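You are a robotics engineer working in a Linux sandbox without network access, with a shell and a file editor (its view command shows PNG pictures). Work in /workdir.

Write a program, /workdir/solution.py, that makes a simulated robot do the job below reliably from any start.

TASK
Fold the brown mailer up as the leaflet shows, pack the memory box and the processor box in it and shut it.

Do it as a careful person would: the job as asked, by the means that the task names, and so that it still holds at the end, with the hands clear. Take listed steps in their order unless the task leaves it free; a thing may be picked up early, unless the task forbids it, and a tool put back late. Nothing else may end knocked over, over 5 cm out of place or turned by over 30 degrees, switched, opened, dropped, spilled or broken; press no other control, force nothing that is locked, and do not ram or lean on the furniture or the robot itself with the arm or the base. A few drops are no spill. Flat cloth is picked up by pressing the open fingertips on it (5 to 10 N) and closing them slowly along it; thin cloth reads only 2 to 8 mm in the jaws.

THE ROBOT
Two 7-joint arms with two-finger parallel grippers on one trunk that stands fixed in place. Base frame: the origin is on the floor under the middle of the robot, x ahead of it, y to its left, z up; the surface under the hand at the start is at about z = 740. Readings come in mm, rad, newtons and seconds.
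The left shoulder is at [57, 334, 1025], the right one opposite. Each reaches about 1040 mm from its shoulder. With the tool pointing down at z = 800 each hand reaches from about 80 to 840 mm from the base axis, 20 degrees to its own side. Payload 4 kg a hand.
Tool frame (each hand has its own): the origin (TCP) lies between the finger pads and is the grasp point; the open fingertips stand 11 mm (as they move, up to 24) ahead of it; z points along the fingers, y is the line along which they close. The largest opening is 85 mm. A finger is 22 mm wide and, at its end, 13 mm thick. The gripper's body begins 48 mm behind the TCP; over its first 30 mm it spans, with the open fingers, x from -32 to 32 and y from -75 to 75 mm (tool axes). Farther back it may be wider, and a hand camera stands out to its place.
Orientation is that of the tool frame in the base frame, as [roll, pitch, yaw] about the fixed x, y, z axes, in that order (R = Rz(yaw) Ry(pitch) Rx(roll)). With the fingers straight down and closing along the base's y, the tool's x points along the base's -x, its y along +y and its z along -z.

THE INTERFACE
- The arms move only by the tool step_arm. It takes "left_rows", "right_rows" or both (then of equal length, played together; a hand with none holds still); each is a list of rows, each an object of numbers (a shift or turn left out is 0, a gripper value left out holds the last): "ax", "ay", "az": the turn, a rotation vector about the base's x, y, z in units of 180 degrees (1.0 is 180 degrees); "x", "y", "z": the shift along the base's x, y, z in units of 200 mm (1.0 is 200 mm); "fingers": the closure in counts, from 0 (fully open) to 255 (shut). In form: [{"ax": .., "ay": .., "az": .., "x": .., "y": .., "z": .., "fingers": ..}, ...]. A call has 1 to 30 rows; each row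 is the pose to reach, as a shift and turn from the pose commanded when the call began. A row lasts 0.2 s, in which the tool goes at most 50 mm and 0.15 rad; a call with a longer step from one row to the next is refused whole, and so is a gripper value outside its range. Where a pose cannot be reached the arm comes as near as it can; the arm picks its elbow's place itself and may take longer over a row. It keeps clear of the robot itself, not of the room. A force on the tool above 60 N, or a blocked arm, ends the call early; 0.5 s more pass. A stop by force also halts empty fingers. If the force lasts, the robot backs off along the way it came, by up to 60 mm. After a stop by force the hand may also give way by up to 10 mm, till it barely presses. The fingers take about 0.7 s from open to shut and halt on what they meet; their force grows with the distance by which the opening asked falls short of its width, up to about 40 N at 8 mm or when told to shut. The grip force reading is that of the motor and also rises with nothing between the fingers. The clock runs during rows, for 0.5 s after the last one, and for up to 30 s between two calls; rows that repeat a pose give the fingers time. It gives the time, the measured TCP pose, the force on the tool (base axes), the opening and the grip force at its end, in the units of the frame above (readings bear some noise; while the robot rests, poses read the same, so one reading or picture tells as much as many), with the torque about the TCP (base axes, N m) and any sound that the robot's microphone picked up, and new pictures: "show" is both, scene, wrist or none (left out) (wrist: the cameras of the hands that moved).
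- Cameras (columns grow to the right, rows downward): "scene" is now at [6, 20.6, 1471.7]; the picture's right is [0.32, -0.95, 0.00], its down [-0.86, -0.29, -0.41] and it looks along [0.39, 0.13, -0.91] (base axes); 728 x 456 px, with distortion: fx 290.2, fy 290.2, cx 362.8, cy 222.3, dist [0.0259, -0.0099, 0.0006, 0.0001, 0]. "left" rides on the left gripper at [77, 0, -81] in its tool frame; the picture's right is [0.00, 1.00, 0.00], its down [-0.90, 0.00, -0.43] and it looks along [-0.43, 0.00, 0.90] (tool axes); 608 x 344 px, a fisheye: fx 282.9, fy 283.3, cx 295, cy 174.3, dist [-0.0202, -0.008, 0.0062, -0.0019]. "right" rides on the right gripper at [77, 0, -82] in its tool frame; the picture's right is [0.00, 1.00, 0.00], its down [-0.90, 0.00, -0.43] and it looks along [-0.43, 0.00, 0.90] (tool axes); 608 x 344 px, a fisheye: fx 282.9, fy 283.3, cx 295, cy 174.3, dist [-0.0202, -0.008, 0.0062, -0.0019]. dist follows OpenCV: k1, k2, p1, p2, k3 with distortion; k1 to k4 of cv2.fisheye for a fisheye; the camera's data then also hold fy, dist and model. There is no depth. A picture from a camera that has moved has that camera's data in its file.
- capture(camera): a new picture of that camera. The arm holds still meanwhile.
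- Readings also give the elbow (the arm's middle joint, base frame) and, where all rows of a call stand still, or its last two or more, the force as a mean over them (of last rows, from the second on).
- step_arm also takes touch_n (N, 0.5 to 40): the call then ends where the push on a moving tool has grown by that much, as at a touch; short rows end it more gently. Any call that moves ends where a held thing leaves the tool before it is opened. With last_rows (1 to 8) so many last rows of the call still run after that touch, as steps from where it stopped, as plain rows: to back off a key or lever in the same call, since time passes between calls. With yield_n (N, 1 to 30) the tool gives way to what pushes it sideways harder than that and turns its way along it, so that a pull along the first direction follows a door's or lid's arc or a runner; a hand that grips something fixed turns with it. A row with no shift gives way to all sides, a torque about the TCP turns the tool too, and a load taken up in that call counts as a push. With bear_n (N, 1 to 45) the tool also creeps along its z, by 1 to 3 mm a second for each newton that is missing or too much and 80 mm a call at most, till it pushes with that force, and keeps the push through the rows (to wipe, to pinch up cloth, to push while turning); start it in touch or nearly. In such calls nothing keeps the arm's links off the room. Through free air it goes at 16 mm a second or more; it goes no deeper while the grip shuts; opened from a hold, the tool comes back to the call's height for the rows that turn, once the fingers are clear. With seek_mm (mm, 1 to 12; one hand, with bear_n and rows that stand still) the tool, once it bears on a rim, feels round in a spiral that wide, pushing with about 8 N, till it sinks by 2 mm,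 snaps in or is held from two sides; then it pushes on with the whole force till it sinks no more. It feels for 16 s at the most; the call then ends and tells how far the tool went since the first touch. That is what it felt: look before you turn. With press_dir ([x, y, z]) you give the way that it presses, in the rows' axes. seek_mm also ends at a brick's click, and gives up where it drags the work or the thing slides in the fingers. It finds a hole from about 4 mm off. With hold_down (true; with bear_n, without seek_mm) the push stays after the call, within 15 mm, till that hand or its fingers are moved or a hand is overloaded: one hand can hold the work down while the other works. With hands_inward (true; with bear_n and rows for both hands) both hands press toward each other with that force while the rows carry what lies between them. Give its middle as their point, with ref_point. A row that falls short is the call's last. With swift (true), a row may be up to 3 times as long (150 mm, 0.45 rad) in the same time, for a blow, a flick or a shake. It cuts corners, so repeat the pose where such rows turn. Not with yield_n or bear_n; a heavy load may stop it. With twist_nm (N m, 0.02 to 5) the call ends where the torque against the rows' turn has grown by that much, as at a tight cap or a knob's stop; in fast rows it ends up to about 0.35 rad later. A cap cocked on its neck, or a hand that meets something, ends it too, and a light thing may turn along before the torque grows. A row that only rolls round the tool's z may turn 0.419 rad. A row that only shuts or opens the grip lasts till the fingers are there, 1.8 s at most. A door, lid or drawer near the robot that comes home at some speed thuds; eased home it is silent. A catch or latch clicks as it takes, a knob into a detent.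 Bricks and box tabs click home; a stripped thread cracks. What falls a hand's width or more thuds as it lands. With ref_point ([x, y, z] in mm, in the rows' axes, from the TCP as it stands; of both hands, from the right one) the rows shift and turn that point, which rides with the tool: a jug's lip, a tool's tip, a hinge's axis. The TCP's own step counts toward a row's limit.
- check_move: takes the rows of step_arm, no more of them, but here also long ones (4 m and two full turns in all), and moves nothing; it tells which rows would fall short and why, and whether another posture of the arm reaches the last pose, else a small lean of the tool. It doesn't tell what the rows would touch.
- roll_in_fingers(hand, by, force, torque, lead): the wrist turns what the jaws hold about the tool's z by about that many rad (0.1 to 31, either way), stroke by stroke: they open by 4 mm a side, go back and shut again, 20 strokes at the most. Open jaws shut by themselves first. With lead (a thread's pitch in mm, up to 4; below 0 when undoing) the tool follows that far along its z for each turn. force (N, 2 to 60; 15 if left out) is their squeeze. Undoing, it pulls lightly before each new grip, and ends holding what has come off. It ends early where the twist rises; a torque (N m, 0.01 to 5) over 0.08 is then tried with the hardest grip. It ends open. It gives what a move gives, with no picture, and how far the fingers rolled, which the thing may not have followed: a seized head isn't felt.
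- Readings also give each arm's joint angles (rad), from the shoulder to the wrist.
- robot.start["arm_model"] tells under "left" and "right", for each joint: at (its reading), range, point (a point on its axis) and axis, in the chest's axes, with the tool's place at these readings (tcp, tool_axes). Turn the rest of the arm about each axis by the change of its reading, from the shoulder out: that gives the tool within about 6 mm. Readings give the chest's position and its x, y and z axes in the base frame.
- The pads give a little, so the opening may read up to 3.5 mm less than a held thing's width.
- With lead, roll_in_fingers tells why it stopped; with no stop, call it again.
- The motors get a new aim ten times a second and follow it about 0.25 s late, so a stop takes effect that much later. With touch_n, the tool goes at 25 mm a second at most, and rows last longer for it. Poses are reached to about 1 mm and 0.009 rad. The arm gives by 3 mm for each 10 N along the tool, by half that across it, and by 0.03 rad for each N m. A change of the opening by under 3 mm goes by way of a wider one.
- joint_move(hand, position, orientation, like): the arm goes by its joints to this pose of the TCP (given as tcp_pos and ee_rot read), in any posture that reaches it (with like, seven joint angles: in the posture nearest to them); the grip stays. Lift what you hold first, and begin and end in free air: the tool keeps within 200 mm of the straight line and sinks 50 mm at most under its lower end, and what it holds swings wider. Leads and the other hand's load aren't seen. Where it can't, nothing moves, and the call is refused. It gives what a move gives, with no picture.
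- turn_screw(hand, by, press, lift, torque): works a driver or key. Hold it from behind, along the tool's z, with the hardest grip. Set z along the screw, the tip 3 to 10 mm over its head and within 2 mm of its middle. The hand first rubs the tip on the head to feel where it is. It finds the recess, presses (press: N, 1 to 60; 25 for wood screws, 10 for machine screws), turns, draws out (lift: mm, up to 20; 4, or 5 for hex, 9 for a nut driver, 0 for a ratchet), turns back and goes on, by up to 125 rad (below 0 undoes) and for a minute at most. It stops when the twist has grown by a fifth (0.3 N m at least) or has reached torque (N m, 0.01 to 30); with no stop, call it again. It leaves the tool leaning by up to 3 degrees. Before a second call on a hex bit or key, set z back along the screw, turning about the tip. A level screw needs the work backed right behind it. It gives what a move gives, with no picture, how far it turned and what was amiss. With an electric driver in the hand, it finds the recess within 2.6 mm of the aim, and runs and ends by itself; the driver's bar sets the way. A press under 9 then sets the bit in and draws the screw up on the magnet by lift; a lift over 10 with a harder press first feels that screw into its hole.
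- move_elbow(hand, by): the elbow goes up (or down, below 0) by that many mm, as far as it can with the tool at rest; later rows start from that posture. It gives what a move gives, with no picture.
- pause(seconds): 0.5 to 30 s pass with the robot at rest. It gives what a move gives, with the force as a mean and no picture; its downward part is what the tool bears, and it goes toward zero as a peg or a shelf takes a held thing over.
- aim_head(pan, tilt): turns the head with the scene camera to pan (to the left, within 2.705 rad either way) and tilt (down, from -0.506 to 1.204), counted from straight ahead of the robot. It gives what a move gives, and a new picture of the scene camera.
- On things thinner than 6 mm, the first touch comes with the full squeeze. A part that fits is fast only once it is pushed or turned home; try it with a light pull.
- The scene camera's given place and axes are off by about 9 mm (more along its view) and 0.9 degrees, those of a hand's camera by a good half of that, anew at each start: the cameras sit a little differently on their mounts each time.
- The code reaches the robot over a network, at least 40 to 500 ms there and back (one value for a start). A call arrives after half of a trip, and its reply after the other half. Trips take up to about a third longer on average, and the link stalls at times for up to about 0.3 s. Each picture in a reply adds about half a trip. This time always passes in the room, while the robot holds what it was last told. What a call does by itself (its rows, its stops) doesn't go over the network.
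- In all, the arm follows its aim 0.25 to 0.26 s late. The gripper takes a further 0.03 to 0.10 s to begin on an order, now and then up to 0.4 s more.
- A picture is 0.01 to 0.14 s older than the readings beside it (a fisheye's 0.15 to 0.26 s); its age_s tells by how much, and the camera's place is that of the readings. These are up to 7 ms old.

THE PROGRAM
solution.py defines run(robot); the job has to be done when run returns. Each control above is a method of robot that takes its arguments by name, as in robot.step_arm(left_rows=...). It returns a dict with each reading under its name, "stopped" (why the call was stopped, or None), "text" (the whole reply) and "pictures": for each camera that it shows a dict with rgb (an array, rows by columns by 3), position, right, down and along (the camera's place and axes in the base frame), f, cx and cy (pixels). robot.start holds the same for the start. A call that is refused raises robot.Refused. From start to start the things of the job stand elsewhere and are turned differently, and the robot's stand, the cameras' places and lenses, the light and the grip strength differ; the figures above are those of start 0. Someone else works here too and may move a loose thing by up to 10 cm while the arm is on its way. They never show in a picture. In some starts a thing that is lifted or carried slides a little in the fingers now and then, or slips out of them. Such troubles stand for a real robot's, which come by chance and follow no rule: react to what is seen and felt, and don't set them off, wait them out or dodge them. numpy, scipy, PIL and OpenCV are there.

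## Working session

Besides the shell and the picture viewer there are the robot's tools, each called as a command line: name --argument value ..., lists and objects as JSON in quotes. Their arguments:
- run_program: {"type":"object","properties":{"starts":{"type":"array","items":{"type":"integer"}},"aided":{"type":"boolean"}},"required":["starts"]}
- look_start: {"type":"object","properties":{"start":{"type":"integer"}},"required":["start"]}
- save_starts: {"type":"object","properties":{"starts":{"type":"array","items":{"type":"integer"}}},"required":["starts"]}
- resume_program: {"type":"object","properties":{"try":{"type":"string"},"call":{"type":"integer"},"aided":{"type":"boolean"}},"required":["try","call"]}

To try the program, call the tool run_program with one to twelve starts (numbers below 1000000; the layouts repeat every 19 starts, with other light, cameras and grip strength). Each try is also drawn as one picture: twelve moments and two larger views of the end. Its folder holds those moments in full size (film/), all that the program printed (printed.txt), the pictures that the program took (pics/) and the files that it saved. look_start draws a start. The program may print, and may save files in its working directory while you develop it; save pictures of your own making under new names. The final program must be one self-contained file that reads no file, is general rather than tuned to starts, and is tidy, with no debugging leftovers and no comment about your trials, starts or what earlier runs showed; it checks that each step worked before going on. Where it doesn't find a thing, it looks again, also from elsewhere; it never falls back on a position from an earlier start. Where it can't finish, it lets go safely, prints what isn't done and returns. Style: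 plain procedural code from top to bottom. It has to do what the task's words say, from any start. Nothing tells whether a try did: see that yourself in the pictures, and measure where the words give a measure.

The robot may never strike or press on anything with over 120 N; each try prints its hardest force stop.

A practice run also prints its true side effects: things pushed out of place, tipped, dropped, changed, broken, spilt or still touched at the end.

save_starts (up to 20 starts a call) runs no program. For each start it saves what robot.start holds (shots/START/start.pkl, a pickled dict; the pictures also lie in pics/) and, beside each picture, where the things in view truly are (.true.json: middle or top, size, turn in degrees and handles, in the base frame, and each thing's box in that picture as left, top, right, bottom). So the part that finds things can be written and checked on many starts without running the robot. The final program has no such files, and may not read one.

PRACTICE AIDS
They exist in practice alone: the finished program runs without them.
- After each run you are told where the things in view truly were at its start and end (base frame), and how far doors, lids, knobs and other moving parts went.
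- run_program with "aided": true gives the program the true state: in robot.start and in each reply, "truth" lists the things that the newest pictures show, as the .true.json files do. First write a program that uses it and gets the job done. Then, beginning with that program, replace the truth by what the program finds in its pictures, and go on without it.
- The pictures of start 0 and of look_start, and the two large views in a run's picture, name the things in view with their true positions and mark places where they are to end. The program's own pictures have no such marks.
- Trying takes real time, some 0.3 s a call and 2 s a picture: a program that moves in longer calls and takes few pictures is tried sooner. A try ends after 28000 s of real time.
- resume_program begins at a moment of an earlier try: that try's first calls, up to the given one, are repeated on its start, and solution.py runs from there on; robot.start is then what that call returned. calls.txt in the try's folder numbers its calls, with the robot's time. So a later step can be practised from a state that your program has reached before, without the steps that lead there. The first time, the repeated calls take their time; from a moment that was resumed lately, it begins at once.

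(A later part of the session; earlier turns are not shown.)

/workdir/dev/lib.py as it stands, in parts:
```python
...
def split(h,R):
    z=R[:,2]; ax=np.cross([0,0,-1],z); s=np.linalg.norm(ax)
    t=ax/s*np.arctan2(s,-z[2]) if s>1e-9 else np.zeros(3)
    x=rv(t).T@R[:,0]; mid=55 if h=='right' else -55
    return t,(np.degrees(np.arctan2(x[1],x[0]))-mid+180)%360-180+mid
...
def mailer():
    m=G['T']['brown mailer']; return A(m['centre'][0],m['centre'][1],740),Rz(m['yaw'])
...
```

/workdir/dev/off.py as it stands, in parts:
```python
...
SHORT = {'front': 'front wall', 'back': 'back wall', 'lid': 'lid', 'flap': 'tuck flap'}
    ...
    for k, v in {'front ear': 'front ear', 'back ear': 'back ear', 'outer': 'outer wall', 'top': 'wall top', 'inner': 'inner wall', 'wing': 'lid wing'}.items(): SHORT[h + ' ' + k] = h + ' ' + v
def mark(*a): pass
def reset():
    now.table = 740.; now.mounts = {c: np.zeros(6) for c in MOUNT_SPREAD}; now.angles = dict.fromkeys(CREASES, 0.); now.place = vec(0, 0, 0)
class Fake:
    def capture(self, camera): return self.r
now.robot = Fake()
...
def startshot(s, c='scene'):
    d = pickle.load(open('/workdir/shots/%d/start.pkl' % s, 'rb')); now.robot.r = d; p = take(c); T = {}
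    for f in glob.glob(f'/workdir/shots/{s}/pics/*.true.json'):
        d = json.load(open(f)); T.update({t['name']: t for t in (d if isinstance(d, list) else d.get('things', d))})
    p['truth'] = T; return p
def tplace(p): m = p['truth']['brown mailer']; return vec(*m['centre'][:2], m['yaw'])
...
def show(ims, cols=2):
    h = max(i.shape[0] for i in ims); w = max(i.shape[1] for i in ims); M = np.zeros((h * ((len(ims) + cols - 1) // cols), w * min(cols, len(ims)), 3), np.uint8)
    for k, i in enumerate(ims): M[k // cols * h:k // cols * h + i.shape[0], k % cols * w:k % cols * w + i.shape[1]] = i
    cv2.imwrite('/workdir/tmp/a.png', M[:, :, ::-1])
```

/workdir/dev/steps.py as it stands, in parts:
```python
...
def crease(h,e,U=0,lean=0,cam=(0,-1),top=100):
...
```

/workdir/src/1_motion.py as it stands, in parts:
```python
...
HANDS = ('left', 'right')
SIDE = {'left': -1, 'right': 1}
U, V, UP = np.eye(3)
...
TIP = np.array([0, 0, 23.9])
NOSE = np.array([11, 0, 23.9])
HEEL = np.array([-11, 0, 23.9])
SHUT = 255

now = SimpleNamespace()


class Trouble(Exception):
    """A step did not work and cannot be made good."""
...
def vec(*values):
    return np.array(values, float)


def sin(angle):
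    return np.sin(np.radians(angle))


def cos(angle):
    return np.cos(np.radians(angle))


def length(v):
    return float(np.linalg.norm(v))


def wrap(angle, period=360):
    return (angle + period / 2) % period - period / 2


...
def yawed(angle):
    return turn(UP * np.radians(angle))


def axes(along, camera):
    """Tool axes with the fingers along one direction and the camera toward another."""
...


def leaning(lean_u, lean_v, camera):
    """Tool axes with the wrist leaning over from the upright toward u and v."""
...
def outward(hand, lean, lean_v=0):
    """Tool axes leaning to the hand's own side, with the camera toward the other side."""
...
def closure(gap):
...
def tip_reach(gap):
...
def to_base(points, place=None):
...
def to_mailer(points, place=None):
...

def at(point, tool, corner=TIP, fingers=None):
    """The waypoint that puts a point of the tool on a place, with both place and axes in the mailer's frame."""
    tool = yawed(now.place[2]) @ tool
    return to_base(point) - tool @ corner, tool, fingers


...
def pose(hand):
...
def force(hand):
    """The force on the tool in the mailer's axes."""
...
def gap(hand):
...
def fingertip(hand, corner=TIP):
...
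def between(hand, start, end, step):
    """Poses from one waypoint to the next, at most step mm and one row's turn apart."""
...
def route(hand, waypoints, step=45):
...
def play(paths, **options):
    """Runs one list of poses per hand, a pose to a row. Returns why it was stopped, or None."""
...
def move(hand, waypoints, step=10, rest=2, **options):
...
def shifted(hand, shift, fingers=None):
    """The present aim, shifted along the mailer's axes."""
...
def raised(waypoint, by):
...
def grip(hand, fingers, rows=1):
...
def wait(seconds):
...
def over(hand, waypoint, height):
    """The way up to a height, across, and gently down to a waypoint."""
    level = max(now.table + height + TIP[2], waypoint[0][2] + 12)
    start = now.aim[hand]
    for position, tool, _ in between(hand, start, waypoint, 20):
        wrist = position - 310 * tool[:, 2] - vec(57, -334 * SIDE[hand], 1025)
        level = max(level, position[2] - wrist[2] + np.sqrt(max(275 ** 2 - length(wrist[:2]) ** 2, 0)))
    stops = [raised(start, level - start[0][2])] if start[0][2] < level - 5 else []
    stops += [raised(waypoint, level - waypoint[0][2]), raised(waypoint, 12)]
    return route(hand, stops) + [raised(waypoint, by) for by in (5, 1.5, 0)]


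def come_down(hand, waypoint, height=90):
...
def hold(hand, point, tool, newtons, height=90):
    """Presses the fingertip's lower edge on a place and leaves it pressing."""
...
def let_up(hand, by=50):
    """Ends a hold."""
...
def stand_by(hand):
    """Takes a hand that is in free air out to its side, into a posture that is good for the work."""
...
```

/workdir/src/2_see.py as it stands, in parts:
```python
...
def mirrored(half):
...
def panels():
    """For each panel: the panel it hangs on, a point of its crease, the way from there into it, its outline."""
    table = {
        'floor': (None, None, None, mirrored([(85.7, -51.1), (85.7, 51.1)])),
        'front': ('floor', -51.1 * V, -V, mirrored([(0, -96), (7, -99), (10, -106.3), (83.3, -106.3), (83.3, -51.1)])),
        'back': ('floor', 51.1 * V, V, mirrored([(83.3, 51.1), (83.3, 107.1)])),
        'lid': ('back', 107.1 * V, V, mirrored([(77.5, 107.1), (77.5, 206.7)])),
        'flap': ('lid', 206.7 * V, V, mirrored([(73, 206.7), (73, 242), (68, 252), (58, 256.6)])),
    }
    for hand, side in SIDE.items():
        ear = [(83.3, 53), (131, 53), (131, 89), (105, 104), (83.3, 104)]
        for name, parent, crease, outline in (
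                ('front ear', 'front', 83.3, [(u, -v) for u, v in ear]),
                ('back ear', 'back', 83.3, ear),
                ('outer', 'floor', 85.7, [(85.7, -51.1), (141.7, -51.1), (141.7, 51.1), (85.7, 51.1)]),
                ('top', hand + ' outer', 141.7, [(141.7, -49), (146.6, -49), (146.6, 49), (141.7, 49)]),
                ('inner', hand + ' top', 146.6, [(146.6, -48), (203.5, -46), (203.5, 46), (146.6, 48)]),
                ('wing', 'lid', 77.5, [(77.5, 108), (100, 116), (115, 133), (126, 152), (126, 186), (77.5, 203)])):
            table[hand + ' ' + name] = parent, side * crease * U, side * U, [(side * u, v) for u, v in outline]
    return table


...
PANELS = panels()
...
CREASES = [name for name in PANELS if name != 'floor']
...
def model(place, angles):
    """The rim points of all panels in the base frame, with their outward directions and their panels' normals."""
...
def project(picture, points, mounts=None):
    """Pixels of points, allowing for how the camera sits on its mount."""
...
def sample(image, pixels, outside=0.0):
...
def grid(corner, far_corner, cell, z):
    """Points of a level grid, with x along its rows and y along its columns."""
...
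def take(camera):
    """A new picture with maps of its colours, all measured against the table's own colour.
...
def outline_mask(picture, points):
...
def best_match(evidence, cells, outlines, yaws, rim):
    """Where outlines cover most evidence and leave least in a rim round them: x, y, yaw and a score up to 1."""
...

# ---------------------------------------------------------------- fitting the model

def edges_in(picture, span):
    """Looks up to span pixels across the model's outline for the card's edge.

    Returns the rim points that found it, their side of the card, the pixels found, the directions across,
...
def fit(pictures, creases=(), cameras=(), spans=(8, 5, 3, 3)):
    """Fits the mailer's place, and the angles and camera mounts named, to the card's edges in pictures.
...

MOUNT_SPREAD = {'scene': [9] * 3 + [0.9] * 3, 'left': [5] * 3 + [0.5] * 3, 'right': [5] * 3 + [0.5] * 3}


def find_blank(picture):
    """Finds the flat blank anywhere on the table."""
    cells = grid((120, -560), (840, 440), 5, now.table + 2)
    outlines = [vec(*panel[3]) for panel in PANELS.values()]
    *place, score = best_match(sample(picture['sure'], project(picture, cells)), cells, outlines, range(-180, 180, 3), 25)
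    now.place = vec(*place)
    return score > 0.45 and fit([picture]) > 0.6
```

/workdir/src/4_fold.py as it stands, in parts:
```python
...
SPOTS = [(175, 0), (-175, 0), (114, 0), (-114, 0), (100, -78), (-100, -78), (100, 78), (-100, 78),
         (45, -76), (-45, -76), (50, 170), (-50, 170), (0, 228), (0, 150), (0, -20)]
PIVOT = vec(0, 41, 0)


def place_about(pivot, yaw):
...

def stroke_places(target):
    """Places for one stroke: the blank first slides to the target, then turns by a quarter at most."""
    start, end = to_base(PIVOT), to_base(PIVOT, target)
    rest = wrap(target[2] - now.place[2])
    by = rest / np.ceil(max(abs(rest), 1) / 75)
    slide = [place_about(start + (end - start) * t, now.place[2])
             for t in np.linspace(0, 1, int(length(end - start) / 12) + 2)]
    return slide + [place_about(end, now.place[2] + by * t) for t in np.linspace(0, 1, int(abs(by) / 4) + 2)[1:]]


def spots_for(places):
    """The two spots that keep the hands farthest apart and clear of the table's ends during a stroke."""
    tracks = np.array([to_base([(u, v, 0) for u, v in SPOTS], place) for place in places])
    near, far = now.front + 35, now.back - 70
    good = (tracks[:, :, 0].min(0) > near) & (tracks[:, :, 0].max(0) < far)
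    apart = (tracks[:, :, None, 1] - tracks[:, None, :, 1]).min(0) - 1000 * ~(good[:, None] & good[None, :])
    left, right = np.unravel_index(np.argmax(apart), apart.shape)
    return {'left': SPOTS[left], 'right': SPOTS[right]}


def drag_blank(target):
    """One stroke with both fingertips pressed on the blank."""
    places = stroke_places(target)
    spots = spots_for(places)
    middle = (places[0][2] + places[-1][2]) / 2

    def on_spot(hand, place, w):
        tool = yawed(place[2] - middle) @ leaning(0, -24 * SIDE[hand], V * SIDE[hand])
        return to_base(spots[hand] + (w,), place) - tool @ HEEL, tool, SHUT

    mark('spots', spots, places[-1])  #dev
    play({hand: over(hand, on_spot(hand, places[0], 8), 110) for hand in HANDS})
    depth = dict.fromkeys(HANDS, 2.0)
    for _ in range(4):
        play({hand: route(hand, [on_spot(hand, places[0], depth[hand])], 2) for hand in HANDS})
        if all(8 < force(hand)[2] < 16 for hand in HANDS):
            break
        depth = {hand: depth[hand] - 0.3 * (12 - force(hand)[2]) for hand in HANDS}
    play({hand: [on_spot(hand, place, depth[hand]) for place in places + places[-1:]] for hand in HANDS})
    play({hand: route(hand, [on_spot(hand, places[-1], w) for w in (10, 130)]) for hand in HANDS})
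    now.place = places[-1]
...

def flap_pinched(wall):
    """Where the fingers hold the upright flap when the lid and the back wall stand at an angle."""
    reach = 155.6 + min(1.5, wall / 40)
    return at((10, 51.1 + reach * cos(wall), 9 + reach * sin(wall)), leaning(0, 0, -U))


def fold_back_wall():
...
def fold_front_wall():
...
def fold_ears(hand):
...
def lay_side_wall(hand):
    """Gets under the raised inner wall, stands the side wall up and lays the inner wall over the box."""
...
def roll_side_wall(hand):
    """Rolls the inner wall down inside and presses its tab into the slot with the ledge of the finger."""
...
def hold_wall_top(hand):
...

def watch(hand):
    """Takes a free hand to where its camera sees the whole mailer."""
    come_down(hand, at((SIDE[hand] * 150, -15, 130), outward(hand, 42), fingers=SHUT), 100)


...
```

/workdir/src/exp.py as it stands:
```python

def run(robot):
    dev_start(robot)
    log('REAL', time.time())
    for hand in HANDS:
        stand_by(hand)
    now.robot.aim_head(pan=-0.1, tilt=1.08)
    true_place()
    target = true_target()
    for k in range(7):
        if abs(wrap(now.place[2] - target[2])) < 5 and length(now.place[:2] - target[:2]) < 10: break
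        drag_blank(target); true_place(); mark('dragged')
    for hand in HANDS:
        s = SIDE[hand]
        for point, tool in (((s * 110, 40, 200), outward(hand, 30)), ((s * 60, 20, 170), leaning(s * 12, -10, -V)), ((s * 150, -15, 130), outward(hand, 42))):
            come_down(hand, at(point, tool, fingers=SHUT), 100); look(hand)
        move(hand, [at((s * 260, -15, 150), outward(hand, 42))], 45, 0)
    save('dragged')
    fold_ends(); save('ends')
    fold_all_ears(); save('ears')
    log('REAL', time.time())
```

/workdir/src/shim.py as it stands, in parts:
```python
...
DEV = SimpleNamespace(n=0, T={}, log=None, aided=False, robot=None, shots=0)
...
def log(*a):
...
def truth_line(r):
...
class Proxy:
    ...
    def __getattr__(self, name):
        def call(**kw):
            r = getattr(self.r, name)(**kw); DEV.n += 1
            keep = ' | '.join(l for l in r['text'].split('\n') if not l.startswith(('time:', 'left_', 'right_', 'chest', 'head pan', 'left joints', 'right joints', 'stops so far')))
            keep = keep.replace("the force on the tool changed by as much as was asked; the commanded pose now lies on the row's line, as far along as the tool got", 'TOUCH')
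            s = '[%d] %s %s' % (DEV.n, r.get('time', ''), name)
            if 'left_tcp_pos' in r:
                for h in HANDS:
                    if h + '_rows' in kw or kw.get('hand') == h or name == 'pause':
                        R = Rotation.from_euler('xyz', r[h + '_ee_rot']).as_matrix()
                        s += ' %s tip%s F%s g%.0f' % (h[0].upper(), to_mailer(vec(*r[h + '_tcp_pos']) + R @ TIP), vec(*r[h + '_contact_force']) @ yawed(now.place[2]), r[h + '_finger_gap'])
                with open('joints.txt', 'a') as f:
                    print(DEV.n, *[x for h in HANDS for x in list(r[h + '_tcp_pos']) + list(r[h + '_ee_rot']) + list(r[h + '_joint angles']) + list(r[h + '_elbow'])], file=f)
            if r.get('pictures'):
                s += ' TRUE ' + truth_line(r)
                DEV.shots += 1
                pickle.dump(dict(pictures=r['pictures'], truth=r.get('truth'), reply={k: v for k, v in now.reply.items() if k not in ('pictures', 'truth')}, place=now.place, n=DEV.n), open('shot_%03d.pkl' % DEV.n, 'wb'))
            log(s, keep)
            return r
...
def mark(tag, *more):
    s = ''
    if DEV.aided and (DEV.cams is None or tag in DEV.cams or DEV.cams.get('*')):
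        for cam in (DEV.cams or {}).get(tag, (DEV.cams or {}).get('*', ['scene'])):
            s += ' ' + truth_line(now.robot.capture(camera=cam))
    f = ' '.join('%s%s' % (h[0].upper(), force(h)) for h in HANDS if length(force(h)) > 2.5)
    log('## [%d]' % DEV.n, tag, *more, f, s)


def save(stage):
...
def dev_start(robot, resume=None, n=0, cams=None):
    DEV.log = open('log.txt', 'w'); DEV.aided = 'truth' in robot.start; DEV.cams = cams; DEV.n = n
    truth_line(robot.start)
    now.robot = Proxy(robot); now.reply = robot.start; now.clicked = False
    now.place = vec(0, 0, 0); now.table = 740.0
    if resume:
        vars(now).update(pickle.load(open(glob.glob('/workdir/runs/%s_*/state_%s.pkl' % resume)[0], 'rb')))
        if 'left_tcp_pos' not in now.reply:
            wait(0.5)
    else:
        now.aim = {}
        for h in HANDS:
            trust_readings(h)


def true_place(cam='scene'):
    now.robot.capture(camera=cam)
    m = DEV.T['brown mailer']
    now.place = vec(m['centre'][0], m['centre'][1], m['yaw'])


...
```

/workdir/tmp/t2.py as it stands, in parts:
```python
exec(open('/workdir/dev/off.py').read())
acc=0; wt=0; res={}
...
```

```bash
cd /workdir && python3 - <<'E'
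s=open('src/2_see.py').read()
s=s.replace("mirrored([(0, -96), (7, -99), (10, -106.3), (83.3, -106.3), (83.3, -51.1)])","mirrored([(0, -96.5), (7, -99), (12, -106.7), (83.3, -106.7), (83.3, -51.1)])")
s=s.replace("mirrored([(73, 206.7), (73, 242), (68, 252), (58, 256.6)])","mirrored([(74, 206.7), (74, 238), (69, 250), (56, 258)])")
s=s.replace("ear = [(83.3, 53), (131, 53), (131, 89), (105, 104), (83.3, 104)]","ear = [(83.3, 53), (128, 53), (131, 57), (131, 89), (107, 103.7), (83.3, 105.3)]")
s=s.replace("[(146.6, -48), (203.5, -46), (203.5, 46), (146.6, 48)]","[(146.6, -48.5), (201.5, -45.5), (201.5, 45.5), (146.6, 48.5)]")
s=s.replace("[(77.5, 108), (100, 116), (115, 133), (126, 152), (126, 186), (77.5, 203)]","[(77.5, 108), (95, 114.5), (112, 130), (126, 151), (126, 186), (77.5, 202.5)]")
s=s.replace('''MOUNT_SPREAD = {'scene': [9] * 3 + [0.9] * 3, 'left': [5] * 3 + [0.5] * 3, 'right': [5] * 3 + [0.5] * 3}


''','')
s=s.replace('''# ---------------------------------------------------------------- fitting the model
''','''# ---------------------------------------------------------------- fitting the model

MOUNT_SPREAD = {'scene': [9, 9, 14, 0.9, 0.9, 0.9], 'left': [5, 5, 8, 0.5, 0.5, 0.5], 'right': [5, 5, 8, 0.5, 0.5, 0.5]}

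''')
s=s[:s.index('def find_blank')]+'''def cover(pictures, place, angles):
    """How many pixels of card the model covers, less those of the table."""
    points = model(place, angles)[0]
    return sum((outline_mask(picture, points) * picture['sure']).sum() for picture in pictures)


def find_blank():
    """Finds the flat blank anywhere on the table. Returns the picture."""
    cells = grid((120, -560), (840, 440), 5, now.table + 2)
    outlines = [vec(*panel[3]) for panel in PANELS.values()]
    for pan, tilt in (None, None), (0.1, 0.95), (-0.35, 0.95), HEAD:
        if pan is not None:
            now.robot.aim_head(pan=pan, tilt=tilt)
        picture = take('scene')
        *place, score = best_match(sample(picture['sure'], project(picture, cells)), cells, outlines, range(-180, 180, 3), 25)
        now.place = vec(*place)
        if score > 0.35 and fit([picture]) > 0.7:
            mark('blank', '%.2f' % score)  #dev
            return picture
    raise Trouble('the flat mailer was not found')


def look(hand, expected=None):
    """Measures the mailer's place and angles anew, given the angles that the last step should have left."""
    expected = expected or {}
    for _ in range(3):
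        pictures = [take(hand), take('scene')]
        now.angles.update(expected)
        for name in 2 * list(expected):
            now.angles[name] = max(expected[name] + np.arange(-150, 70, 5.0), key=lambda angle: -1e9 if angle < -30 else
                                   cover(pictures, now.place, {**now.angles, name: angle}) - 6 * abs(angle - expected[name]))
        agreement = fit(pictures, [name for name in CREASES if abs(now.angles[name]) > 3 or name in expected])
        seen(hand, agreement, expected)  #dev
        if agreement > 0.6:
            return
        now.angles.update(expected)
        for reach, turned in (110, 30), (36, 15), (12, 6):
            now.place = max((now.place + (x * reach, y * reach, yaw * turned)
                             for x in np.linspace(-1, 1, 7) for y in np.linspace(-1, 1, 7) for yaw in np.linspace(-1, 1, 5)),
                            key=lambda place: cover(pictures, place, now.angles))
    raise Trouble('the mailer does not look as it should')


def calibrate():
    """Finds how the cameras sit on their mounts, from pictures of the flat blank taken from several sides."""
    middle = np.r_[np.clip(to_base(PIVOT)[:2], (370, -190), (500, -40)), -90]
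    for _ in range(3):
        pictures = [find_blank()]
        for hand, side in SIDE.items():
            for point, tool in (((side * 110, 0, 200), outward(hand, 30)), ((side * 60, -20, 170), leaning(side * 12, -10, -V)),
                                ((side * 150, -56, 130), outward(hand, 42))):
                come_down(hand, at(point, tool, TIP, SHUT, middle), 100)
                pictures.append(take(hand))
            move(hand, [at((side * 330, -56, 170), outward(hand, 30), TIP, SHUT, middle)], 45, 0)
        pictures.append(take('scene'))
        agreement = fit(pictures, cameras=list(MOUNT_SPREAD), spans=(24, 16, 10, 6, 4, 3, 3))
        seen('calibrated', agreement, {}, now.mounts)  #dev
        if agreement > 0.85:
            return
        now.mounts = {camera: np.zeros(6) for camera in MOUNT_SPREAD}
    raise Trouble('the cameras do not agree on where the mailer lies')
'''
open('src/2_see.py','w').write(s)

s=open('src/1_motion.py').read()
s=s.replace('''def at(point, tool, corner=TIP, fingers=None):''','''def at(point, tool, corner=TIP, fingers=None, place=None):''')
s=s.replace('''    tool = yawed(now.place[2]) @ tool
    return to_base(point) - tool @ corner, tool, fingers
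''','''    tool = yawed((now.place if place is None else place)[2]) @ tool
    return to_base(point, place) - tool @ corner, tool, fingers


def wrist(hand, waypoint):
    """From the shoulder to the wrist."""
    return waypoint[0] - 310 * waypoint[1][:, 2] - vec(57, -334 * SIDE[hand], 1025)
''')
s=s.replace('''    for position, tool, _ in between(hand, start, waypoint, 20):
        wrist = position - 310 * tool[:, 2] - vec(57, -334 * SIDE[hand], 1025)
        level = max(level, position[2] - wrist[2] + np.sqrt(max(275 ** 2 - length(wrist[:2]) ** 2, 0)))
''','''    for passed in between(hand, start, waypoint, 20):
        arm = wrist(hand, passed)
        if length(arm[:2]) < 275:
            level = max(level, passed[0][2] - arm[2] + np.sqrt(275 ** 2 - length(arm[:2]) ** 2))
''')
s=s.replace("SHUT = 255\n","SHUT = 255\n\nHEAD = -0.1, 1.08      # pan and tilt for a view of the whole table\nPIVOT = 41 * V         # the middle of the flat blank\nSWEEP = 228            # how far the blank reaches from there\n")
open('src/1_motion.py','w').write(s)

open('src/3_boxes.py','w').write('''

# ---------------------------------------------------------------- the boxes

BOXES = {'memory box': ('orange', 98, 44), 'processor box': ('purple', 54, 54)}
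BOX_HEIGHT = 17


def box_in(picture, name, cells):
    """The place of a box's top on a grid, or None."""
    colour, long, wide = BOXES[name]
    evidence = 0.3 - 1.3 * np.abs(picture['sure']) - picture['orange'] - picture['purple'] + 1.7 * picture[colour]
    outline = vec((-1, -1), (1, -1), (1, 1), (-1, 1)) * (long / 2, wide / 2)
    *place, score = best_match(sample(evidence, project(picture, cells)), cells, [outline],
                               range(0, 90 if long == wide else 180, 2), 8)
    mark('box', name, vec(*place), '%.2f' % score, true_box(name))  #dev
    return vec(*place) if score > 0.3 else None


def find_box(name):
    """Finds a box anywhere on the table."""
    cells = grid((170, -480), (800, 480), 3, now.table + BOX_HEIGHT)
    place = box_in(take('scene'), name, cells)
    if place is None:
        for hand in HANDS:
            if pose(hand)[0][2] > now.table + 100:
                stand_by(hand)
        place = box_in(take('scene'), name, cells)
    if place is None:
        for x, y in (420, 200), (540, 180), (420, 20):
            come_down('left', at((0, 0, 250), leaning(0, 0, U), TIP, 0, (x, y, -90)), 250)
            place = box_in(take('left'), name, cells)
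            if place is not None:
                return place
        raise Trouble('the %s was not found' % name)
    return place


def box_tool(name, place):
    """The heading for gripping a box that leaves the fingers most room."""
    _, long, wide = BOXES[name]
    headings = [wrap(place[2] + by + 70) - 70 for by in range(0, 360, 90 if long == wide else 180)]

    def room(heading):
        fingers = to_base([(0, wide / 2 + 18, 0), (0, -wide / 2 - 18, 0)], (*place[:2], heading))
        return min([40] + [length(np.maximum(np.abs(to_mailer(finger, other)[:2]) - vec(*BOXES[key][1:]) / 2, 0))
                           for key, other in now.boxes.items() if key != name for finger in fingers])

    return max(headings, key=lambda heading: room(heading) - 0.1 * abs(heading + 70))


def at_box(place, w, fingers=None, back=0):
    return at((-back, 0, w), leaning(0, 0, U), TIP, fingers, place)


def holds_box(name):
    return abs(gap('left') + 1.5 - BOXES[name][2]) < 4.5


def pick_up(name):
    """Grips a box near its top with the left hand and lifts it. Returns where it lay, with the hand's heading."""
    wide = BOXES[name][2]
    place = now.boxes[name]
    for _ in range(6):
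        view = np.r_[place[:2], box_tool(name, place)]
        come_down('left', at_box(view, 105, closure(wide + 22), 35), 105)
        place = box_in(take('left'), name, grid(view[:2] - 150, view[:2] + 150, 1.5, now.table + BOX_HEIGHT + 1))
        if place is None:
            place = find_box(name)
            continue
        if length(place[:2] - view[:2]) > 25:
            continue
        place[2] = view[2] + wrap(place[2] - view[2], 90)
        come_down('left', at_box(place, 24, closure(wide + 22)), 60)
        if not move('left', [at_box(place, 4 + TIP[2] - tip_reach(wide))], 5, touch_n=5):
            grip('left', SHUT)
            mark('gripped', gap('left'))  #dev
            if holds_box(name):
                play({'left': route('left', [at_box(place, 14), at_box(place, 45)], 12)})
                if holds_box(name):
                    return place
            grip('left', closure(wide + 22))
        move('left', [at_box(place, 60)], 20, 0)
    raise Trouble('the %s could not be picked up' % name)


def free_spot(picture, name, paths):
    """The clearest place on the table that the blank will not pass over."""
    cells = grid((now.back - 410, -100), (now.back + 30, 520), 4, now.table)
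    pixels = project(picture, cells)
    free = (sample(picture['sure'], pixels) < -0.3) & (sample(picture['light'], pixels) > -0.65)
    free = cv2.medianBlur(np.uint8(free | (sample(picture['sure'], pixels) > 0.3)), 3)
    free[[0, -1]] = free[:, [0, -1]] = 0
    room = 4 * cv2.distanceTransform(free, cv2.DIST_L2, 5)
    for key, other in now.boxes.items():
        if key != name:
            room = np.minimum(room, np.linalg.norm(cells[..., :2] - other[:2], axis=-1) - 45)
    clear = np.linalg.norm(cells[:, :, None, :2] - paths, axis=-1).min(-1) - SWEEP
    merit = np.minimum(np.minimum(room, clear), 80) - 0.03 * np.linalg.norm(cells[..., :2] - now.boxes[name][:2], axis=-1)
    best = np.unravel_index(np.argmax(merit), merit.shape)
    mark('spot', cells[best], room[best], clear[best])  #dev
    if min(room[best], clear[best]) < 45:
        raise Trouble('there is no room to set the %s aside' % name)
    return cells[best][:2]


def in_the_way(name, target):
    """Whether the blank would meet a box as it slides to the target and turns there."""
    _, long, wide = BOXES[name]
    corners = to_base([(u * long / 2, v * wide / 2, 0) for u in (-1, 0, 1) for v in (-1, 0, 1)], now.boxes[name])
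    middle = to_base(PIVOT, target)
    rim = model(now.place, now.angles)[0][::3]
    passed = np.concatenate([rim + (middle - to_base(PIVOT)) * t for t in np.linspace(0, 1, 12)])
    return (np.linalg.norm(corners - middle, axis=1).min() < SWEEP + 14
            or np.linalg.norm(corners[:, None] - passed, axis=-1).min() < 16)


def clear_the_way(target):
    """Sets aside the boxes that lie on the blank or where it has to go."""
    for _ in range(6):
        now.boxes = {name: find_box(name) for name in BOXES}
        picture = find_blank()
        names = [name for name in BOXES if in_the_way(name, target)]
        if not names:
            return
        name = max(names, key=lambda key: now.boxes[key][0])
        spot = free_spot(picture, name, np.array([to_base(PIVOT, target)[:2]]))
        place = np.r_[spot, pick_up(name)[2]]
        low = 4 + TIP[2] - tip_reach(BOXES[name][2])
        play({'left': over('left', at_box(place, low + 6), 45)})
        if holds_box(name):
            move('left', [at_box(place, low - 4)], 3, 0, touch_n=3)
        grip('left', closure(BOXES[name][2] + 16))
        move('left', [at_box(place, 30), at_box(place, 150)], 30, 0)
        stand_by('left')
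    raise Trouble('the boxes could not be set aside')


def inside(name):
    """Whether the left hand's camera sees a box's colour in the mailer."""
    picture = take('left')
    cells = to_base(grid((-74, -46), (74, 46), 2, 2 + BOX_HEIGHT))
    area = 4 * sample(picture[BOXES[name][0]], project(picture, cells)).sum()
    mark('inside', name, area)  #dev
    return area > 500


def pack(name, floor):
    """Lays a box in the middle of the mailer, on what is at a height there."""
    wide = BOXES[name][2]
    tool = leaning(0, 0, U)
    low = floor + 4 + TIP[2] - tip_reach(wide)
    beside = at((-250, -20, 105), tool)
    for _ in range(4):
        move('left', [beside], 45, 0)
        now.boxes[name] = find_box(name)
        pick_up(name)
        come_down('left', beside, 100)
        if not holds_box(name):
            continue
        look('left')
        move('left', [at((-120, -20, 85), tool), at((-10, -20, 80), tool)], 35)
        if holds_box(name):
            move('left', [at((-10, -17, 55), tool), at((-10, -8, 35 + floor / 2), tool), at((-10, -6, low - 2), tool)], 5, 0, touch_n=4)
            mark('lowered', fingertip('left'))  #dev
        grip('left', closure(wide + 6))
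        move('left', [shifted('left', 12 * UP), at((-10, -14, 60), tool), at((-10, -22, 100), tool)], 12, 0)
        move('left', [at((-75, -18, 110), outward('left', 10), fingers=0)], 30)
        if inside(name):
            return
    raise Trouble('the %s did not get into the mailer' % name)
''')

s=open('src/4_fold.py').read()
s=s.replace("PIVOT = vec(0, 41, 0)\n","")
a=s.index('def stroke_places'); b=s.index('def flap_pinched')
s=s[:a]+'''def stroke_places(target):
    """Places for one stroke: the blank first slides to the target, then turns by 75 degrees at most.

    The stroke goes a little too far, since the fingers give and creep."""
    start, end = to_base(PIVOT), to_base(PIVOT, target)
    end = end + 3.5 * (end - start) / max(length(end - start), 3.5)
    rest = wrap(target[2] - now.place[2])
    rest = 1.25 * rest + 2 * np.sign(rest) if abs(rest) > 3 else 0
    by = rest / np.ceil(max(abs(rest), 1) / 75)
    slide = [place_about(start + (end - start) * t, now.place[2])
             for t in np.linspace(0, 1, int(length(end - start) / 12) + 2)]
    return slide + [place_about(end, now.place[2] + by * t) for t in np.linspace(0, 1, int(abs(by) / 4) + 2)[1:]]


def on_spot(hand, spot, place, w):
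    return at((*spot, w), yawed(-place[2]) @ leaning(0, -24 * SIDE[hand], V * SIDE[hand]), HEEL, SHUT, place)


def spots_for(places):
    """The two spots that keep the hands farthest apart, within reach and over the table during a stroke."""
    tracks = np.array([to_base([(u, v, 0) for u, v in SPOTS], place) for place in places])
    good = (tracks[:, :, 0].min(0) > now.back - 385) & (tracks[:, :, 0].max(0) < now.back - 65)
    left, right = (good & [all(265 < length(wrist(hand, on_spot(hand, spot, place, 0))) < 705 for place in places)
                           for spot in SPOTS] for hand in HANDS)
    apart = (tracks[:, :, None, 1] - tracks[:, None, :, 1]).min(0) * (left[:, None] & right[None, :])
    if apart.max() < 120:
        raise Trouble('the blank lies where the hands cannot draw it')
    return {hand: SPOTS[k] for hand, k in zip(HANDS, np.unravel_index(np.argmax(apart), apart.shape))}


def drag_blank(target):
    """One stroke with both fingertips pressed on the blank."""
    places = stroke_places(target)
    spots = spots_for(places)
    mark('spots', spots, places[-1])  #dev
    play({hand: over(hand, on_spot(hand, spots[hand], places[0], 8), 90) for hand in HANDS})
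    depth = dict.fromkeys(HANDS, -1.0)
    for _ in range(4):
        play({hand: route(hand, [on_spot(hand, spots[hand], places[0], depth[hand])], 3) for hand in HANDS})
        if all(7 < force(hand)[2] < 16 for hand in HANDS):
            break
        depth = {hand: depth[hand] - 0.3 * (11 - force(hand)[2]) for hand in HANDS}
    play({hand: [on_spot(hand, spots[hand], place, depth[hand]) for place in places + places[-1:]] for hand in HANDS})
    play({hand: route(hand, [on_spot(hand, spots[hand], places[-1], 10),
                             at((0, -110 * SIDE[hand], 130), leaning(0, -24 * SIDE[hand], V * SIDE[hand]), HEEL, SHUT,
                                (*to_base((*spots[hand], 0), places[-1])[:2], 0))]) for hand in HANDS})


def leaflet_foot(picture):
    """How far ahead the table is clear behind the place for folding."""
    cells = grid((540, -215), (860, -35), 2, now.table)
    pixels = project(picture, cells)
    white = (sample(picture['light'], pixels) > 0.12) & (np.abs(sample(picture['warmth'], pixels) - 0.27) < 0.2)
    white = cv2.erode(np.uint8(white), np.ones((3, 9)))
    rows = np.flatnonzero(white.sum(1) > 8)
    if not len(rows):
        raise Trouble('the leaflet was not found')
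    return cells[rows[0], 0, 0] - 2


def feel_table():
    """Measures the table's height by a touch on the blank."""
    come_down('right', at((0, 0, 26), outward('right', 0), fingers=SHUT), 90)
    touched = move('right', [at((0, 0, -15), outward('right', 0))], 4, 0, touch_n=2)
    height = fingertip('right')[2] - 2
    move('right', [at((0, 0, 120), outward('right', 0))], 45, 0)
    mark('table', height)  #dev
    if not touched or height > 10:
        raise Trouble('the table is not where it was expected')
    now.table += height


def lay_out():
    """Brings the blank to the place for folding, with its lid away from the robot."""
    now.back = leaflet_foot(find_blank())
    target = vec(np.clip(now.back - 308, 324, 470), -125, -90)
    mark('target', now.back, target)  #dev
    clear_the_way(target)
    for _ in range(12):
        off = to_base(PIVOT) - to_base(PIVOT, target)
        if abs(wrap(now.place[2] - target[2])) < 4 and abs(off[0]) < 5 and abs(off[1]) < 12:
            now.place[2] = wrap(now.place[2])
            return
        drag_blank(target)
        find_blank()
    raise Trouble('the blank could not be drawn into place')


# ---------------------------------------------------------------- walls

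def watch(hand, expected=None):
    """Takes a free hand to where its camera sees the whole mailer, and looks."""
    come_down(hand, at((SIDE[hand] * 150, -15, 130), outward(hand, 42), fingers=SHUT), 100)
    look(hand, expected)


def raise_edge(hand, edge, inward, width, reach, lean=0):
    """Presses the fingertip against a flat panel's edge and draws it up by friction, then gets a lower hold and
    pushes the panel over, till the finger is reach mm short of the crease."""
    tool = leaning(lean, 0, inward if inward[0] else -V)
    face = (NOSE if tool[:, 0] @ inward > 0 else HEEL) + 7.5 * np.sign(lean) * np.sign(-tool[2, 1]) * V
    come_down(hand, at(edge - 5 * inward + 4 * UP, tool, face, SHUT), 90)
    touched = move(hand, [shifted(hand, -8 * UP)], 2, 0, touch_n=2)
    if touched and fingertip(hand, face)[2] > 2.5:
        raise Trouble('the %s hand met something beside the mailer' % hand)
    if not touched:
        move(hand, [at(edge - 5 * inward, tool, face)])
    start, radius = now.aim[hand], width - 5
    for arc in (0, 1, 3, 6, 9, 12), (10, 13, 17, 22, 28, 34, 40):
        step = 10 * inward
        for _ in range(6):
            move(hand, [shifted(hand, step)], 3, 3)
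            push = -force(hand) @ inward
            push -= 0.7 * max(force(hand)[2], 0) * (push < 5)
            if 5.5 < push < 11:
                break
            step = np.clip((8 - push) * 0.65, -5, 5) * inward
        pressed = to_mailer(now.aim[hand][0] + now.aim[hand][1] @ face)
        move(hand, [at(pressed + radius * (UP * (sin(a) - sin(arc[0])) - inward * (cos(a) - cos(arc[0]))), tool, face)
                    for a in arc[1:]], rest=0)
        mark('arc')  #dev
        if arc[0] == 0:
            move(hand, [raised(start, 10), start], 6, 1)
    move(hand, [at(edge + (width - reach) * inward + 30 * UP, tool, face)], rest=1)
    mark('raised')  #dev
    move(hand, [at(edge - 10 * inward + 40 * UP, tool, face), at(edge - 10 * inward + 80 * UP, tool, face)], 20, 0)


'''+s[b:]
s=s[:s.index('def watch(hand):')]+'''def raise_front_wall():
    hold('right', (25, 20, 2), outward('right', 40), 40)
    for _ in range(3):
        raise_edge('left', vec(-30, -106.7, 0), V, 55.6, -5)
        watch('left', {'front': 48})
        if now.angles['front'] > 30:
            return let_up('right', 70)
    raise Trouble('the front wall could not be raised')


def raise_flap():
    watch('right')
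    hold('left', (-25, 20, 2), outward('left', 40), 40)
    for _ in range(3):
        raise_edge('right', vec(10, 258, 0), -V, 51.3, -8, 10)
        watch('right', {'flap': 50})
        if now.angles['flap'] > 35:
            return let_up('left', 70)
    raise Trouble('the flap could not be raised')


def fold_ends():
    raise_front_wall()
    raise_flap()
    hold('left', (-132, 0, 2), outward('left', 38), 40, 80)
    look('right')
    fold_back_wall()
    move('right', [at((150, 20, 220), outward('right', 30), fingers=SHUT)], 45, 0)
    watch('right', {'back': 85, 'lid': 5, 'flap': -15})
    if now.angles['back'] < 70:
        raise Trouble('the back wall did not stay up')
    hold('right', (132, 0, 2), outward('right', 38), 40, 80)
    let_up('left', 60)
    watch('left')
    fold_front_wall()
    watch('left', {'front': 88})
    if now.angles['front'] < 70:
        raise Trouble('the front wall did not stay up')


def fold_all_ears():
    fold_ears('left')
    watch('left', {'left front ear': 85, 'left back ear': 85})
    hold('left', (-24, -8, 2), outward('left', 28), 30, 100)
    let_up('right', 60)
    watch('right')
    fold_ears('right')
    watch('right', {'right front ear': 85, 'right back ear': 85})


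def fold_right_side():
    raise_edge('right', vec(203.3, 0, 0), -U, 57, 15)
    watch('right', {'right inner': 30, 'right outer': 5})
    lay_side_wall('right')
    mark('laid')  #dev
    let_up('left', 90)
    hold('left', (-130, -12, 2), outward('left', 35), 35)
    mark('far held')  #dev
    roll_side_wall('right')
    hold_wall_top('right')
    mark('top held', now.clicked)  #dev


def fold_left_side():
    let_up('left', 60)
    watch('left', {'right outer': 90, 'right top': 90, 'right inner': 90})
    raise_edge('left', vec(-203.3, 0, 0), U, 57, 15)
    watch('left', {'left inner': 30, 'left outer': 5})
    lay_side_wall('left')
    mark('laid')  #dev
    roll_side_wall('left')
    hold_wall_top('left')
    mark('top held', now.clicked)  #dev
    let_up('left', 60)
    watch('left', {'left outer': 90, 'left top': 90, 'left inner': 90})
'''
open('src/4_fold.py','w').write(s)

open('src/5_close.py','w').write('''

# ---------------------------------------------------------------- the lid

LID_HINGE, LID_UP, LID_IN = vec(0, 56, 56.8), vec(0, cos(85), sin(85)), vec(0, -sin(85), cos(85))


def on_lid(u, up, inward=0):
    return LID_HINGE + u * U + up * LID_UP + inward * LID_IN


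def from_side(hand, up=LID_UP, lean=75):
    """Tool axes that reach in from the hand's own side, with the jaws astride a panel that rises along up."""
    return axes(-SIDE[hand] * sin(lean) * U - cos(lean) * up, up)


def crimp_wing(hand):
    """Sweeps a wing over with the front finger and squeezes it against the lid."""
    def spot(out, inward):
        return at(on_lid(SIDE[hand] * (77.5 + out), 60, inward - 18), from_side(hand), vec(0, 0, 21.5), closure(36))

    move(hand, [spot(80, -22), spot(30, -22)], 30, 0)
    move(hand, [spot(*p) for p in ((28, -8), (24, 6), (14, 18), (0, 22), (-14, 21), (-28, 19))], 9)
    play({hand: [shifted(hand, vec(0, 0, 0), closure(width)) for width in (28, 20, 14, 12, 12, 12)]})
    mark('crimped')  #dev
    grip(hand, closure(36), 3)
    move(hand, [spot(0, 21), spot(60, 19)], 15, 0)


def bend_flap():
    tool = axes(-LID_UP, -U)
    move('right', [at(on_lid(130, 160, -30), from_side('right'), fingers=SHUT), at(on_lid(10, 170, -35), tool),
                   at(on_lid(10, 135, -25), tool)], 40, 0)
    move('right', [at(on_lid(10, 99.6 + up, inward), tool) for up, inward in ((30, -5), (24, 10), (12, 22), (2, 26), (-5, 25))])
    mark('flap over')  #dev
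    move('right', [at(on_lid(10, 120, 20), tool), at(on_lid(10, 160, 10), tool)], 20)


def at_flap_edge(u, above=0, fingers=None):
    along, normal = LID_UP * cos(55) + LID_IN * sin(55), LID_IN * cos(55) - LID_UP * sin(55)
    return at(on_lid(u, 99.6) + 33 * along - above * normal, from_side('right', along, 88), fingers=fingers)


def fold_wings():
    """Each hand steadies the lid while the other one folds the wing on its side."""
    tool = from_side('left')
    move('left', [at(on_lid(-167, 50), tool, fingers=closure(40)), at(on_lid(-132, 45), tool), at(on_lid(-63.5, 30), tool)], 25)
    grip('left', SHUT)
    mark('lid pinched', gap('left'))  #dev
    let_up('right', 50)
    move('right', [at((170, -8, 120), from_side('right')), at((170, 80, 200), from_side('right'))], 40, 0)
    crimp_wing('right')
    bend_flap()
    move('right', [at_flap_edge(150, 20, closure(40)), at_flap_edge(110), at_flap_edge(52)], 30)
    grip('right', SHUT)
    mark('flap pinched', gap('right'))  #dev
    grip('left', closure(36))
    move('left', [at(on_lid(-147, 50), tool)], 25, 0)
    crimp_wing('left')
    grip('right', closure(40))
    move('right', [at_flap_edge(120)], 25, 0)


def slope(angle):
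    """The direction toward the front at an angle above the level."""
    return vec(0, -cos(angle), sin(angle))


def astride(point, toward, width):
    """The left jaws, coming from the side, with one fingertip at a point and the other at a distance from it."""
    up = vec(0, toward[2], -toward[1])
    tool = axes(sin(55) * U - cos(55) * up * (np.sign(up[2]) if abs(up[2]) > 0.05 else 1), U)
    return at(point + toward * width / 2, tool, vec(-11, 0, tip_reach(width)), closure(width))


def at_lid_corner(lid, flap, u=-20, off=0):
    """One fingertip on the lid and one on the flap, so that the jaws set the angle between them."""
    corner = vec(u, 53, 57) + 99.6 * slope(lid)
    on_top = corner - 37 * slope(lid) + slope(lid + 90)
    across = corner + 28 * slope(lid - flap) + slope(lid - flap + 90) - on_top
    toward = across / length(across)
    return astride(on_top + off * vec(0, toward[2], -toward[1]), toward, length(across))


def shut_lid():
    tool = outward('right', 80)
    move('right', [at((150, -36, 100), tool, HEEL, SHUT)], 25, 0)
    hold('right', (80, -36, 57), tool, 25, 70)
    move('left', [at_lid_corner(100, 40, -140, 50), at_lid_corner(100, 40, off=50), at_lid_corner(100, 40, off=10)], 30)
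    for angles in (((92, 42), (84, 46), (75, 52), (68, 62), (61, 75), (54, 88)), ((47, 98), (40, 104), (33, 105), (27, 105), (21, 104))):
        move('left', [at_lid_corner(*pair) for pair in angles])
        mark('lid down')  #dev
    let_up('right', 25)
    move('right', [shifted('right', vec(80, 0, 10))], 45, 0)
    move('left', [astride(vec(-10, 53, 57) + reach * slope(lid) + slope(lid + 90), slope(toward), width) for lid, reach, toward, width
                  in ((20, 62.6, -18, 48), (18, 62.6, -5, 56), (16, 64, 10, 60), (10, 68, 12, 50), (4, 74, 12, 40))], 7)
    move('left', [shifted('left', -20 * UP)], 2, 0, touch_n=8)
    mark('lid pressed')  #dev
    wait(5)
    move('left', [shifted('left', 80 * UP)], 8, 0)
''')

s=open('src/shim.py').read()
s=s[:s.index('def true_place')]+'''
KEYS = {'front': 'F', 'back': 'B', 'lid': 'Lid', 'flap': 'Tk'}
for _s in HANDS:
    for _k, _v in {'front ear': 'fe', 'back ear': 'be', 'outer': 'ow', 'top': 'wt', 'inner': 'iw', 'wing': 'wg'}.items():
        KEYS[_s + ' ' + _k] = _s[0].upper() + _v
INV = {v: 'brown mailer ' + k for k, v in SHORT.items()}


def seen(tag, agreement, expected, *more):
    s = ''
    if DEV.aided:
        m = DEV.T['brown mailer']; e = now.place - (*m['centre'][:2], m['yaw']); e[2] = wrap(e[2]); s = 'err(%.0f,%.0f,%.0f)' % tuple(e)
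    for k, v in KEYS.items():
        t = DEV.T.get(INV[v], {}).get('now', 0) if DEV.aided else now.angles[k]
        if k in expected or abs(t - now.angles[k]) > 7:
            s += ' %s=%.0f/%.0f' % (v, now.angles[k], t)
    log('## [%d] SEEN' % DEV.n, tag, '%.2f' % agreement, '(%.0f,%.0f,%.0f)' % tuple(now.place), s, *more)


def true_box(name):
    t = DEV.T.get(name)
    return 'true(%.0f,%.0f,%.0f|%.0f,%d)' % (*t['centre'], t['yaw'] % 180, t['tilt']) if t else ''


def begin():
    now.mounts = {camera: np.zeros(6) for camera in MOUNT_SPREAD}
    now.angles = dict.fromkeys(CREASES, 0.0)
    for hand in HANDS:
        stand_by(hand)
    now.robot.aim_head(pan=HEAD[0], tilt=HEAD[1])
    find_blank()
    feel_table()
    stand_by('right')
    calibrate()
'''
s=s.replace("if DEV.aided and (DEV.cams is None or tag in DEV.cams or DEV.cams.get('*')):","if DEV.aided and (tag in DEV.cams or DEV.cams.get('*')) and tag not in ('box', 'spot', 'spots', 'blank', 'target', 'table', 'inside', 'gripped'):")
s=s.replace("    log('## [%d]' % DEV.n, tag, *more, f, s)","    if tag == 'blank' and DEV.aided: s = '%s true%s' % (now.place, truth_line(dict(truth=list(DEV.last.values()))))\n    log('## [%d]' % DEV.n, tag, *more, f, s)")
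s=s.replace("DEV.cams = cams;","DEV.cams = {'*': ['scene']} if cams is None else cams;")
s=s.replace("place=now.place, n=DEV.n)","place=now.place, n=DEV.n, angles=dict(getattr(now, 'angles', {})), mounts=getattr(now, 'mounts', None), table=now.table)")
s=s.replace("glob.glob('/workdir/runs/%s_*/state_%s.pkl' % resume)[0]","'/workdir/runs/%s_start%s/state_%s.pkl' % (resume[0], os.getcwd().split('start')[-1].split('_')[0], resume[1])")
open('src/shim.py','w').write(s)
open('src/exp.py','w').write('''
def run(robot):
    dev_start(robot)
    begin(); save('begun')
    lay_out(); save('laid_out')
    fold_ends(); save('ends')
    fold_all_ears(); save('ears')
    fold_right_side(); save('right')
    fold_left_side(); save('left')
    pack('memory box', 2); pack('processor box', 19); save('packed')
    fold_wings(); save('wings')
    shut_lid()
    watch('left', {'lid': 90, 'flap': 90, 'left wing': 90, 'right wing': 90})
''')
s=open('dev/off.py').read()
s=s.replace("def mark(*a): pass","def mark(*a): VERBOSE and print(*a)\ndef seen(*a): VERBOSE and print(*a[:2])\ndef true_box(n): return ''\nVERBOSE=False")
s=s.replace("    def capture(self, camera): return self.r","    def capture(self, camera): return self.r if isinstance(self.r, dict) else self.r.pop(0)\n    def aim_head(self, **k): pass")
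open('dev/off.py','w').write(s)
E
bash dev/b.sh; cat > tmp/t3.py <<'E'
exec(open('/workdir/dev/off.py').read())
ims=[]
for s in range(19):
    reset(); p=startshot(s); find_blank(); T=p['truth']; off=now.place-tplace(p)
    now.back=leaflet_foot(p); target=vec(np.clip(now.back - 308, 324, 470), -125, -90)
    cells = grid((170, -480), (800, 480), 3, now.table + BOX_HEIGHT); o=''
    sc=[]; mark=lambda *a: sc.append(a)
    now.boxes={n:box_in(p,n,cells) for n in BOXES}
    for n,a in zip(BOXES,sc):
        e=a[2]-(*T[n]['centre'][:2],T[n]['yaw'])-off; e[2]=wrap(e[2],90); o+=' %s %s'%(e,a[3])
    im=cv2.remap(p['rgb'],*np.float32(project(p,grid((140,-500),(880,600),3.5,740))).transpose(2,0,1),1); P=lambda q:(int((q[1]+500)/3.5),int((q[0]-140)/3.5))
    cv2.circle(im,P(to_base(PIVOT,target)),int(SWEEP/3.5),(255,255,0)); cv2.line(im,P((now.back,-215)),P((now.back,-35)),(255,0,0))
    if all(b is not None for b in now.boxes.values()):
      for n in sorted([n for n in BOXES if in_the_way(n,target)],key=lambda k:-now.boxes[k][0]):
        try: q=free_spot(p,n,np.array([to_base(PIVOT, target)[:2]]))
        except Trouble as e: o+=' NOROOM'; q=sc[-1][1]
        o+=' park %s %.0f %.0f'%(n[0],sc[-1][2],sc[-1][3]); cv2.line(im,P(now.boxes[n]),P(q),(0,255,0)); cv2.circle(im,P(q),14,(0,255,0)); now.boxes[n]=np.r_[q[:2],0]
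    print(s,'foot %.0f'%(now.back-off[0]),o); ims.append(im[::-1,::-1])
show(ims,4)
E
python3 tmp/t3.py
```

```text
0 foot 681  [ 8.5 -2.4  1.7] 0.38 [-5.5 -4.4  3.7] 0.61
1 foot 754  [-0.4  2.4 -0.5] 0.40 [ 1.6 -1.6 -0.5] 0.63 park p 82 81
2 foot 822  [ 4.5 -8.6  3.8] 0.36 [ 2.5 -8.6 -2.2] 0.56 park p 85 80 park m 81 189
3 foot 703  [-3.2  5.6 -1.1] 0.50 [-10.2   0.6   0.9] 0.70 park p 84 81 park m 80 206
4 foot 756  [-13.3 -10.5   1.2] 0.50 [ 2.7 -1.5  1.2] 0.67
5 foot 711  [-6.1 -5.2 -2.5] 0.41 [-11.1 -14.2  -4.5] 0.62 park m 82 81
6 foot 631  [0.8 0.9 1.3] 0.60 [-2.2  0.9 -2.7] 0.69 park p 82 81 park m 81 206
7 foot 687  [ 0.2 -2.5 -3.2] 0.54 [-10.8  -7.5  -1.2] 0.75 park m 82 81
8 foot 721  [-1.8 -0.6  1.5] 0.33 [-13.8  -2.6   2.5] 0.55 park p 80 133 park m 81 259
9 foot 657  [-14.1  11.6   4.6] 0.50 [ 6.9  9.6 -2.4] 0.64 park p 81 82 park m 80 183
10 foot 682  [ 6.4 -2.4  4.5] 0.44 [ 2.4  3.6 -0.5] 0.64 park p 81 146 park m 80 269
11 foot 736  [-3.5 -2.3 -2.8] 0.53 [-0.5 -6.3 -0.8] 0.63 park p 84 80 park m 80 207
12 foot 662  [-7.3 -8.1 -0.2] 0.48 [-9.3 -7.1  1.8] 0.69
13 foot 667  [1.7 2.7 0.5] 0.46 [-8.3  1.7 -0.5] 0.63 park p 80 157
14 foot 641  [10.2 -5.   0.1] 0.44 [-14.8  -3.   -5.9] 0.70 park p 82 82 park m 80 188
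15 foot 750  [ 6.4 -3.8  4.1] 0.44 [-7.6  1.2 -5.9] 0.60 park m 81 112 park p 82 239
16 foot 671  [-7.9  1.4  4.5] 0.53 [ 3.1 -0.6  8.5] 0.63 park p 80 85 park m 80 205
17 foot 697  [11.4  0.8  1.3] 0.44 [-5.6 -2.2 -1.7] 0.68 park p 80 99 park m 81 225Traceback (most recent call last):
  File "/workdir/tmp/t3.py", line 5, in <module>
    now.back=leaflet_foot(p); target=vec(np.clip(now.back - 308, 324, 470), -125, -90)
             ~~~~~~~~~~~~^^^
  File "<string>", line 784, in leaflet_foot
Trouble: the leaflet was not found
```

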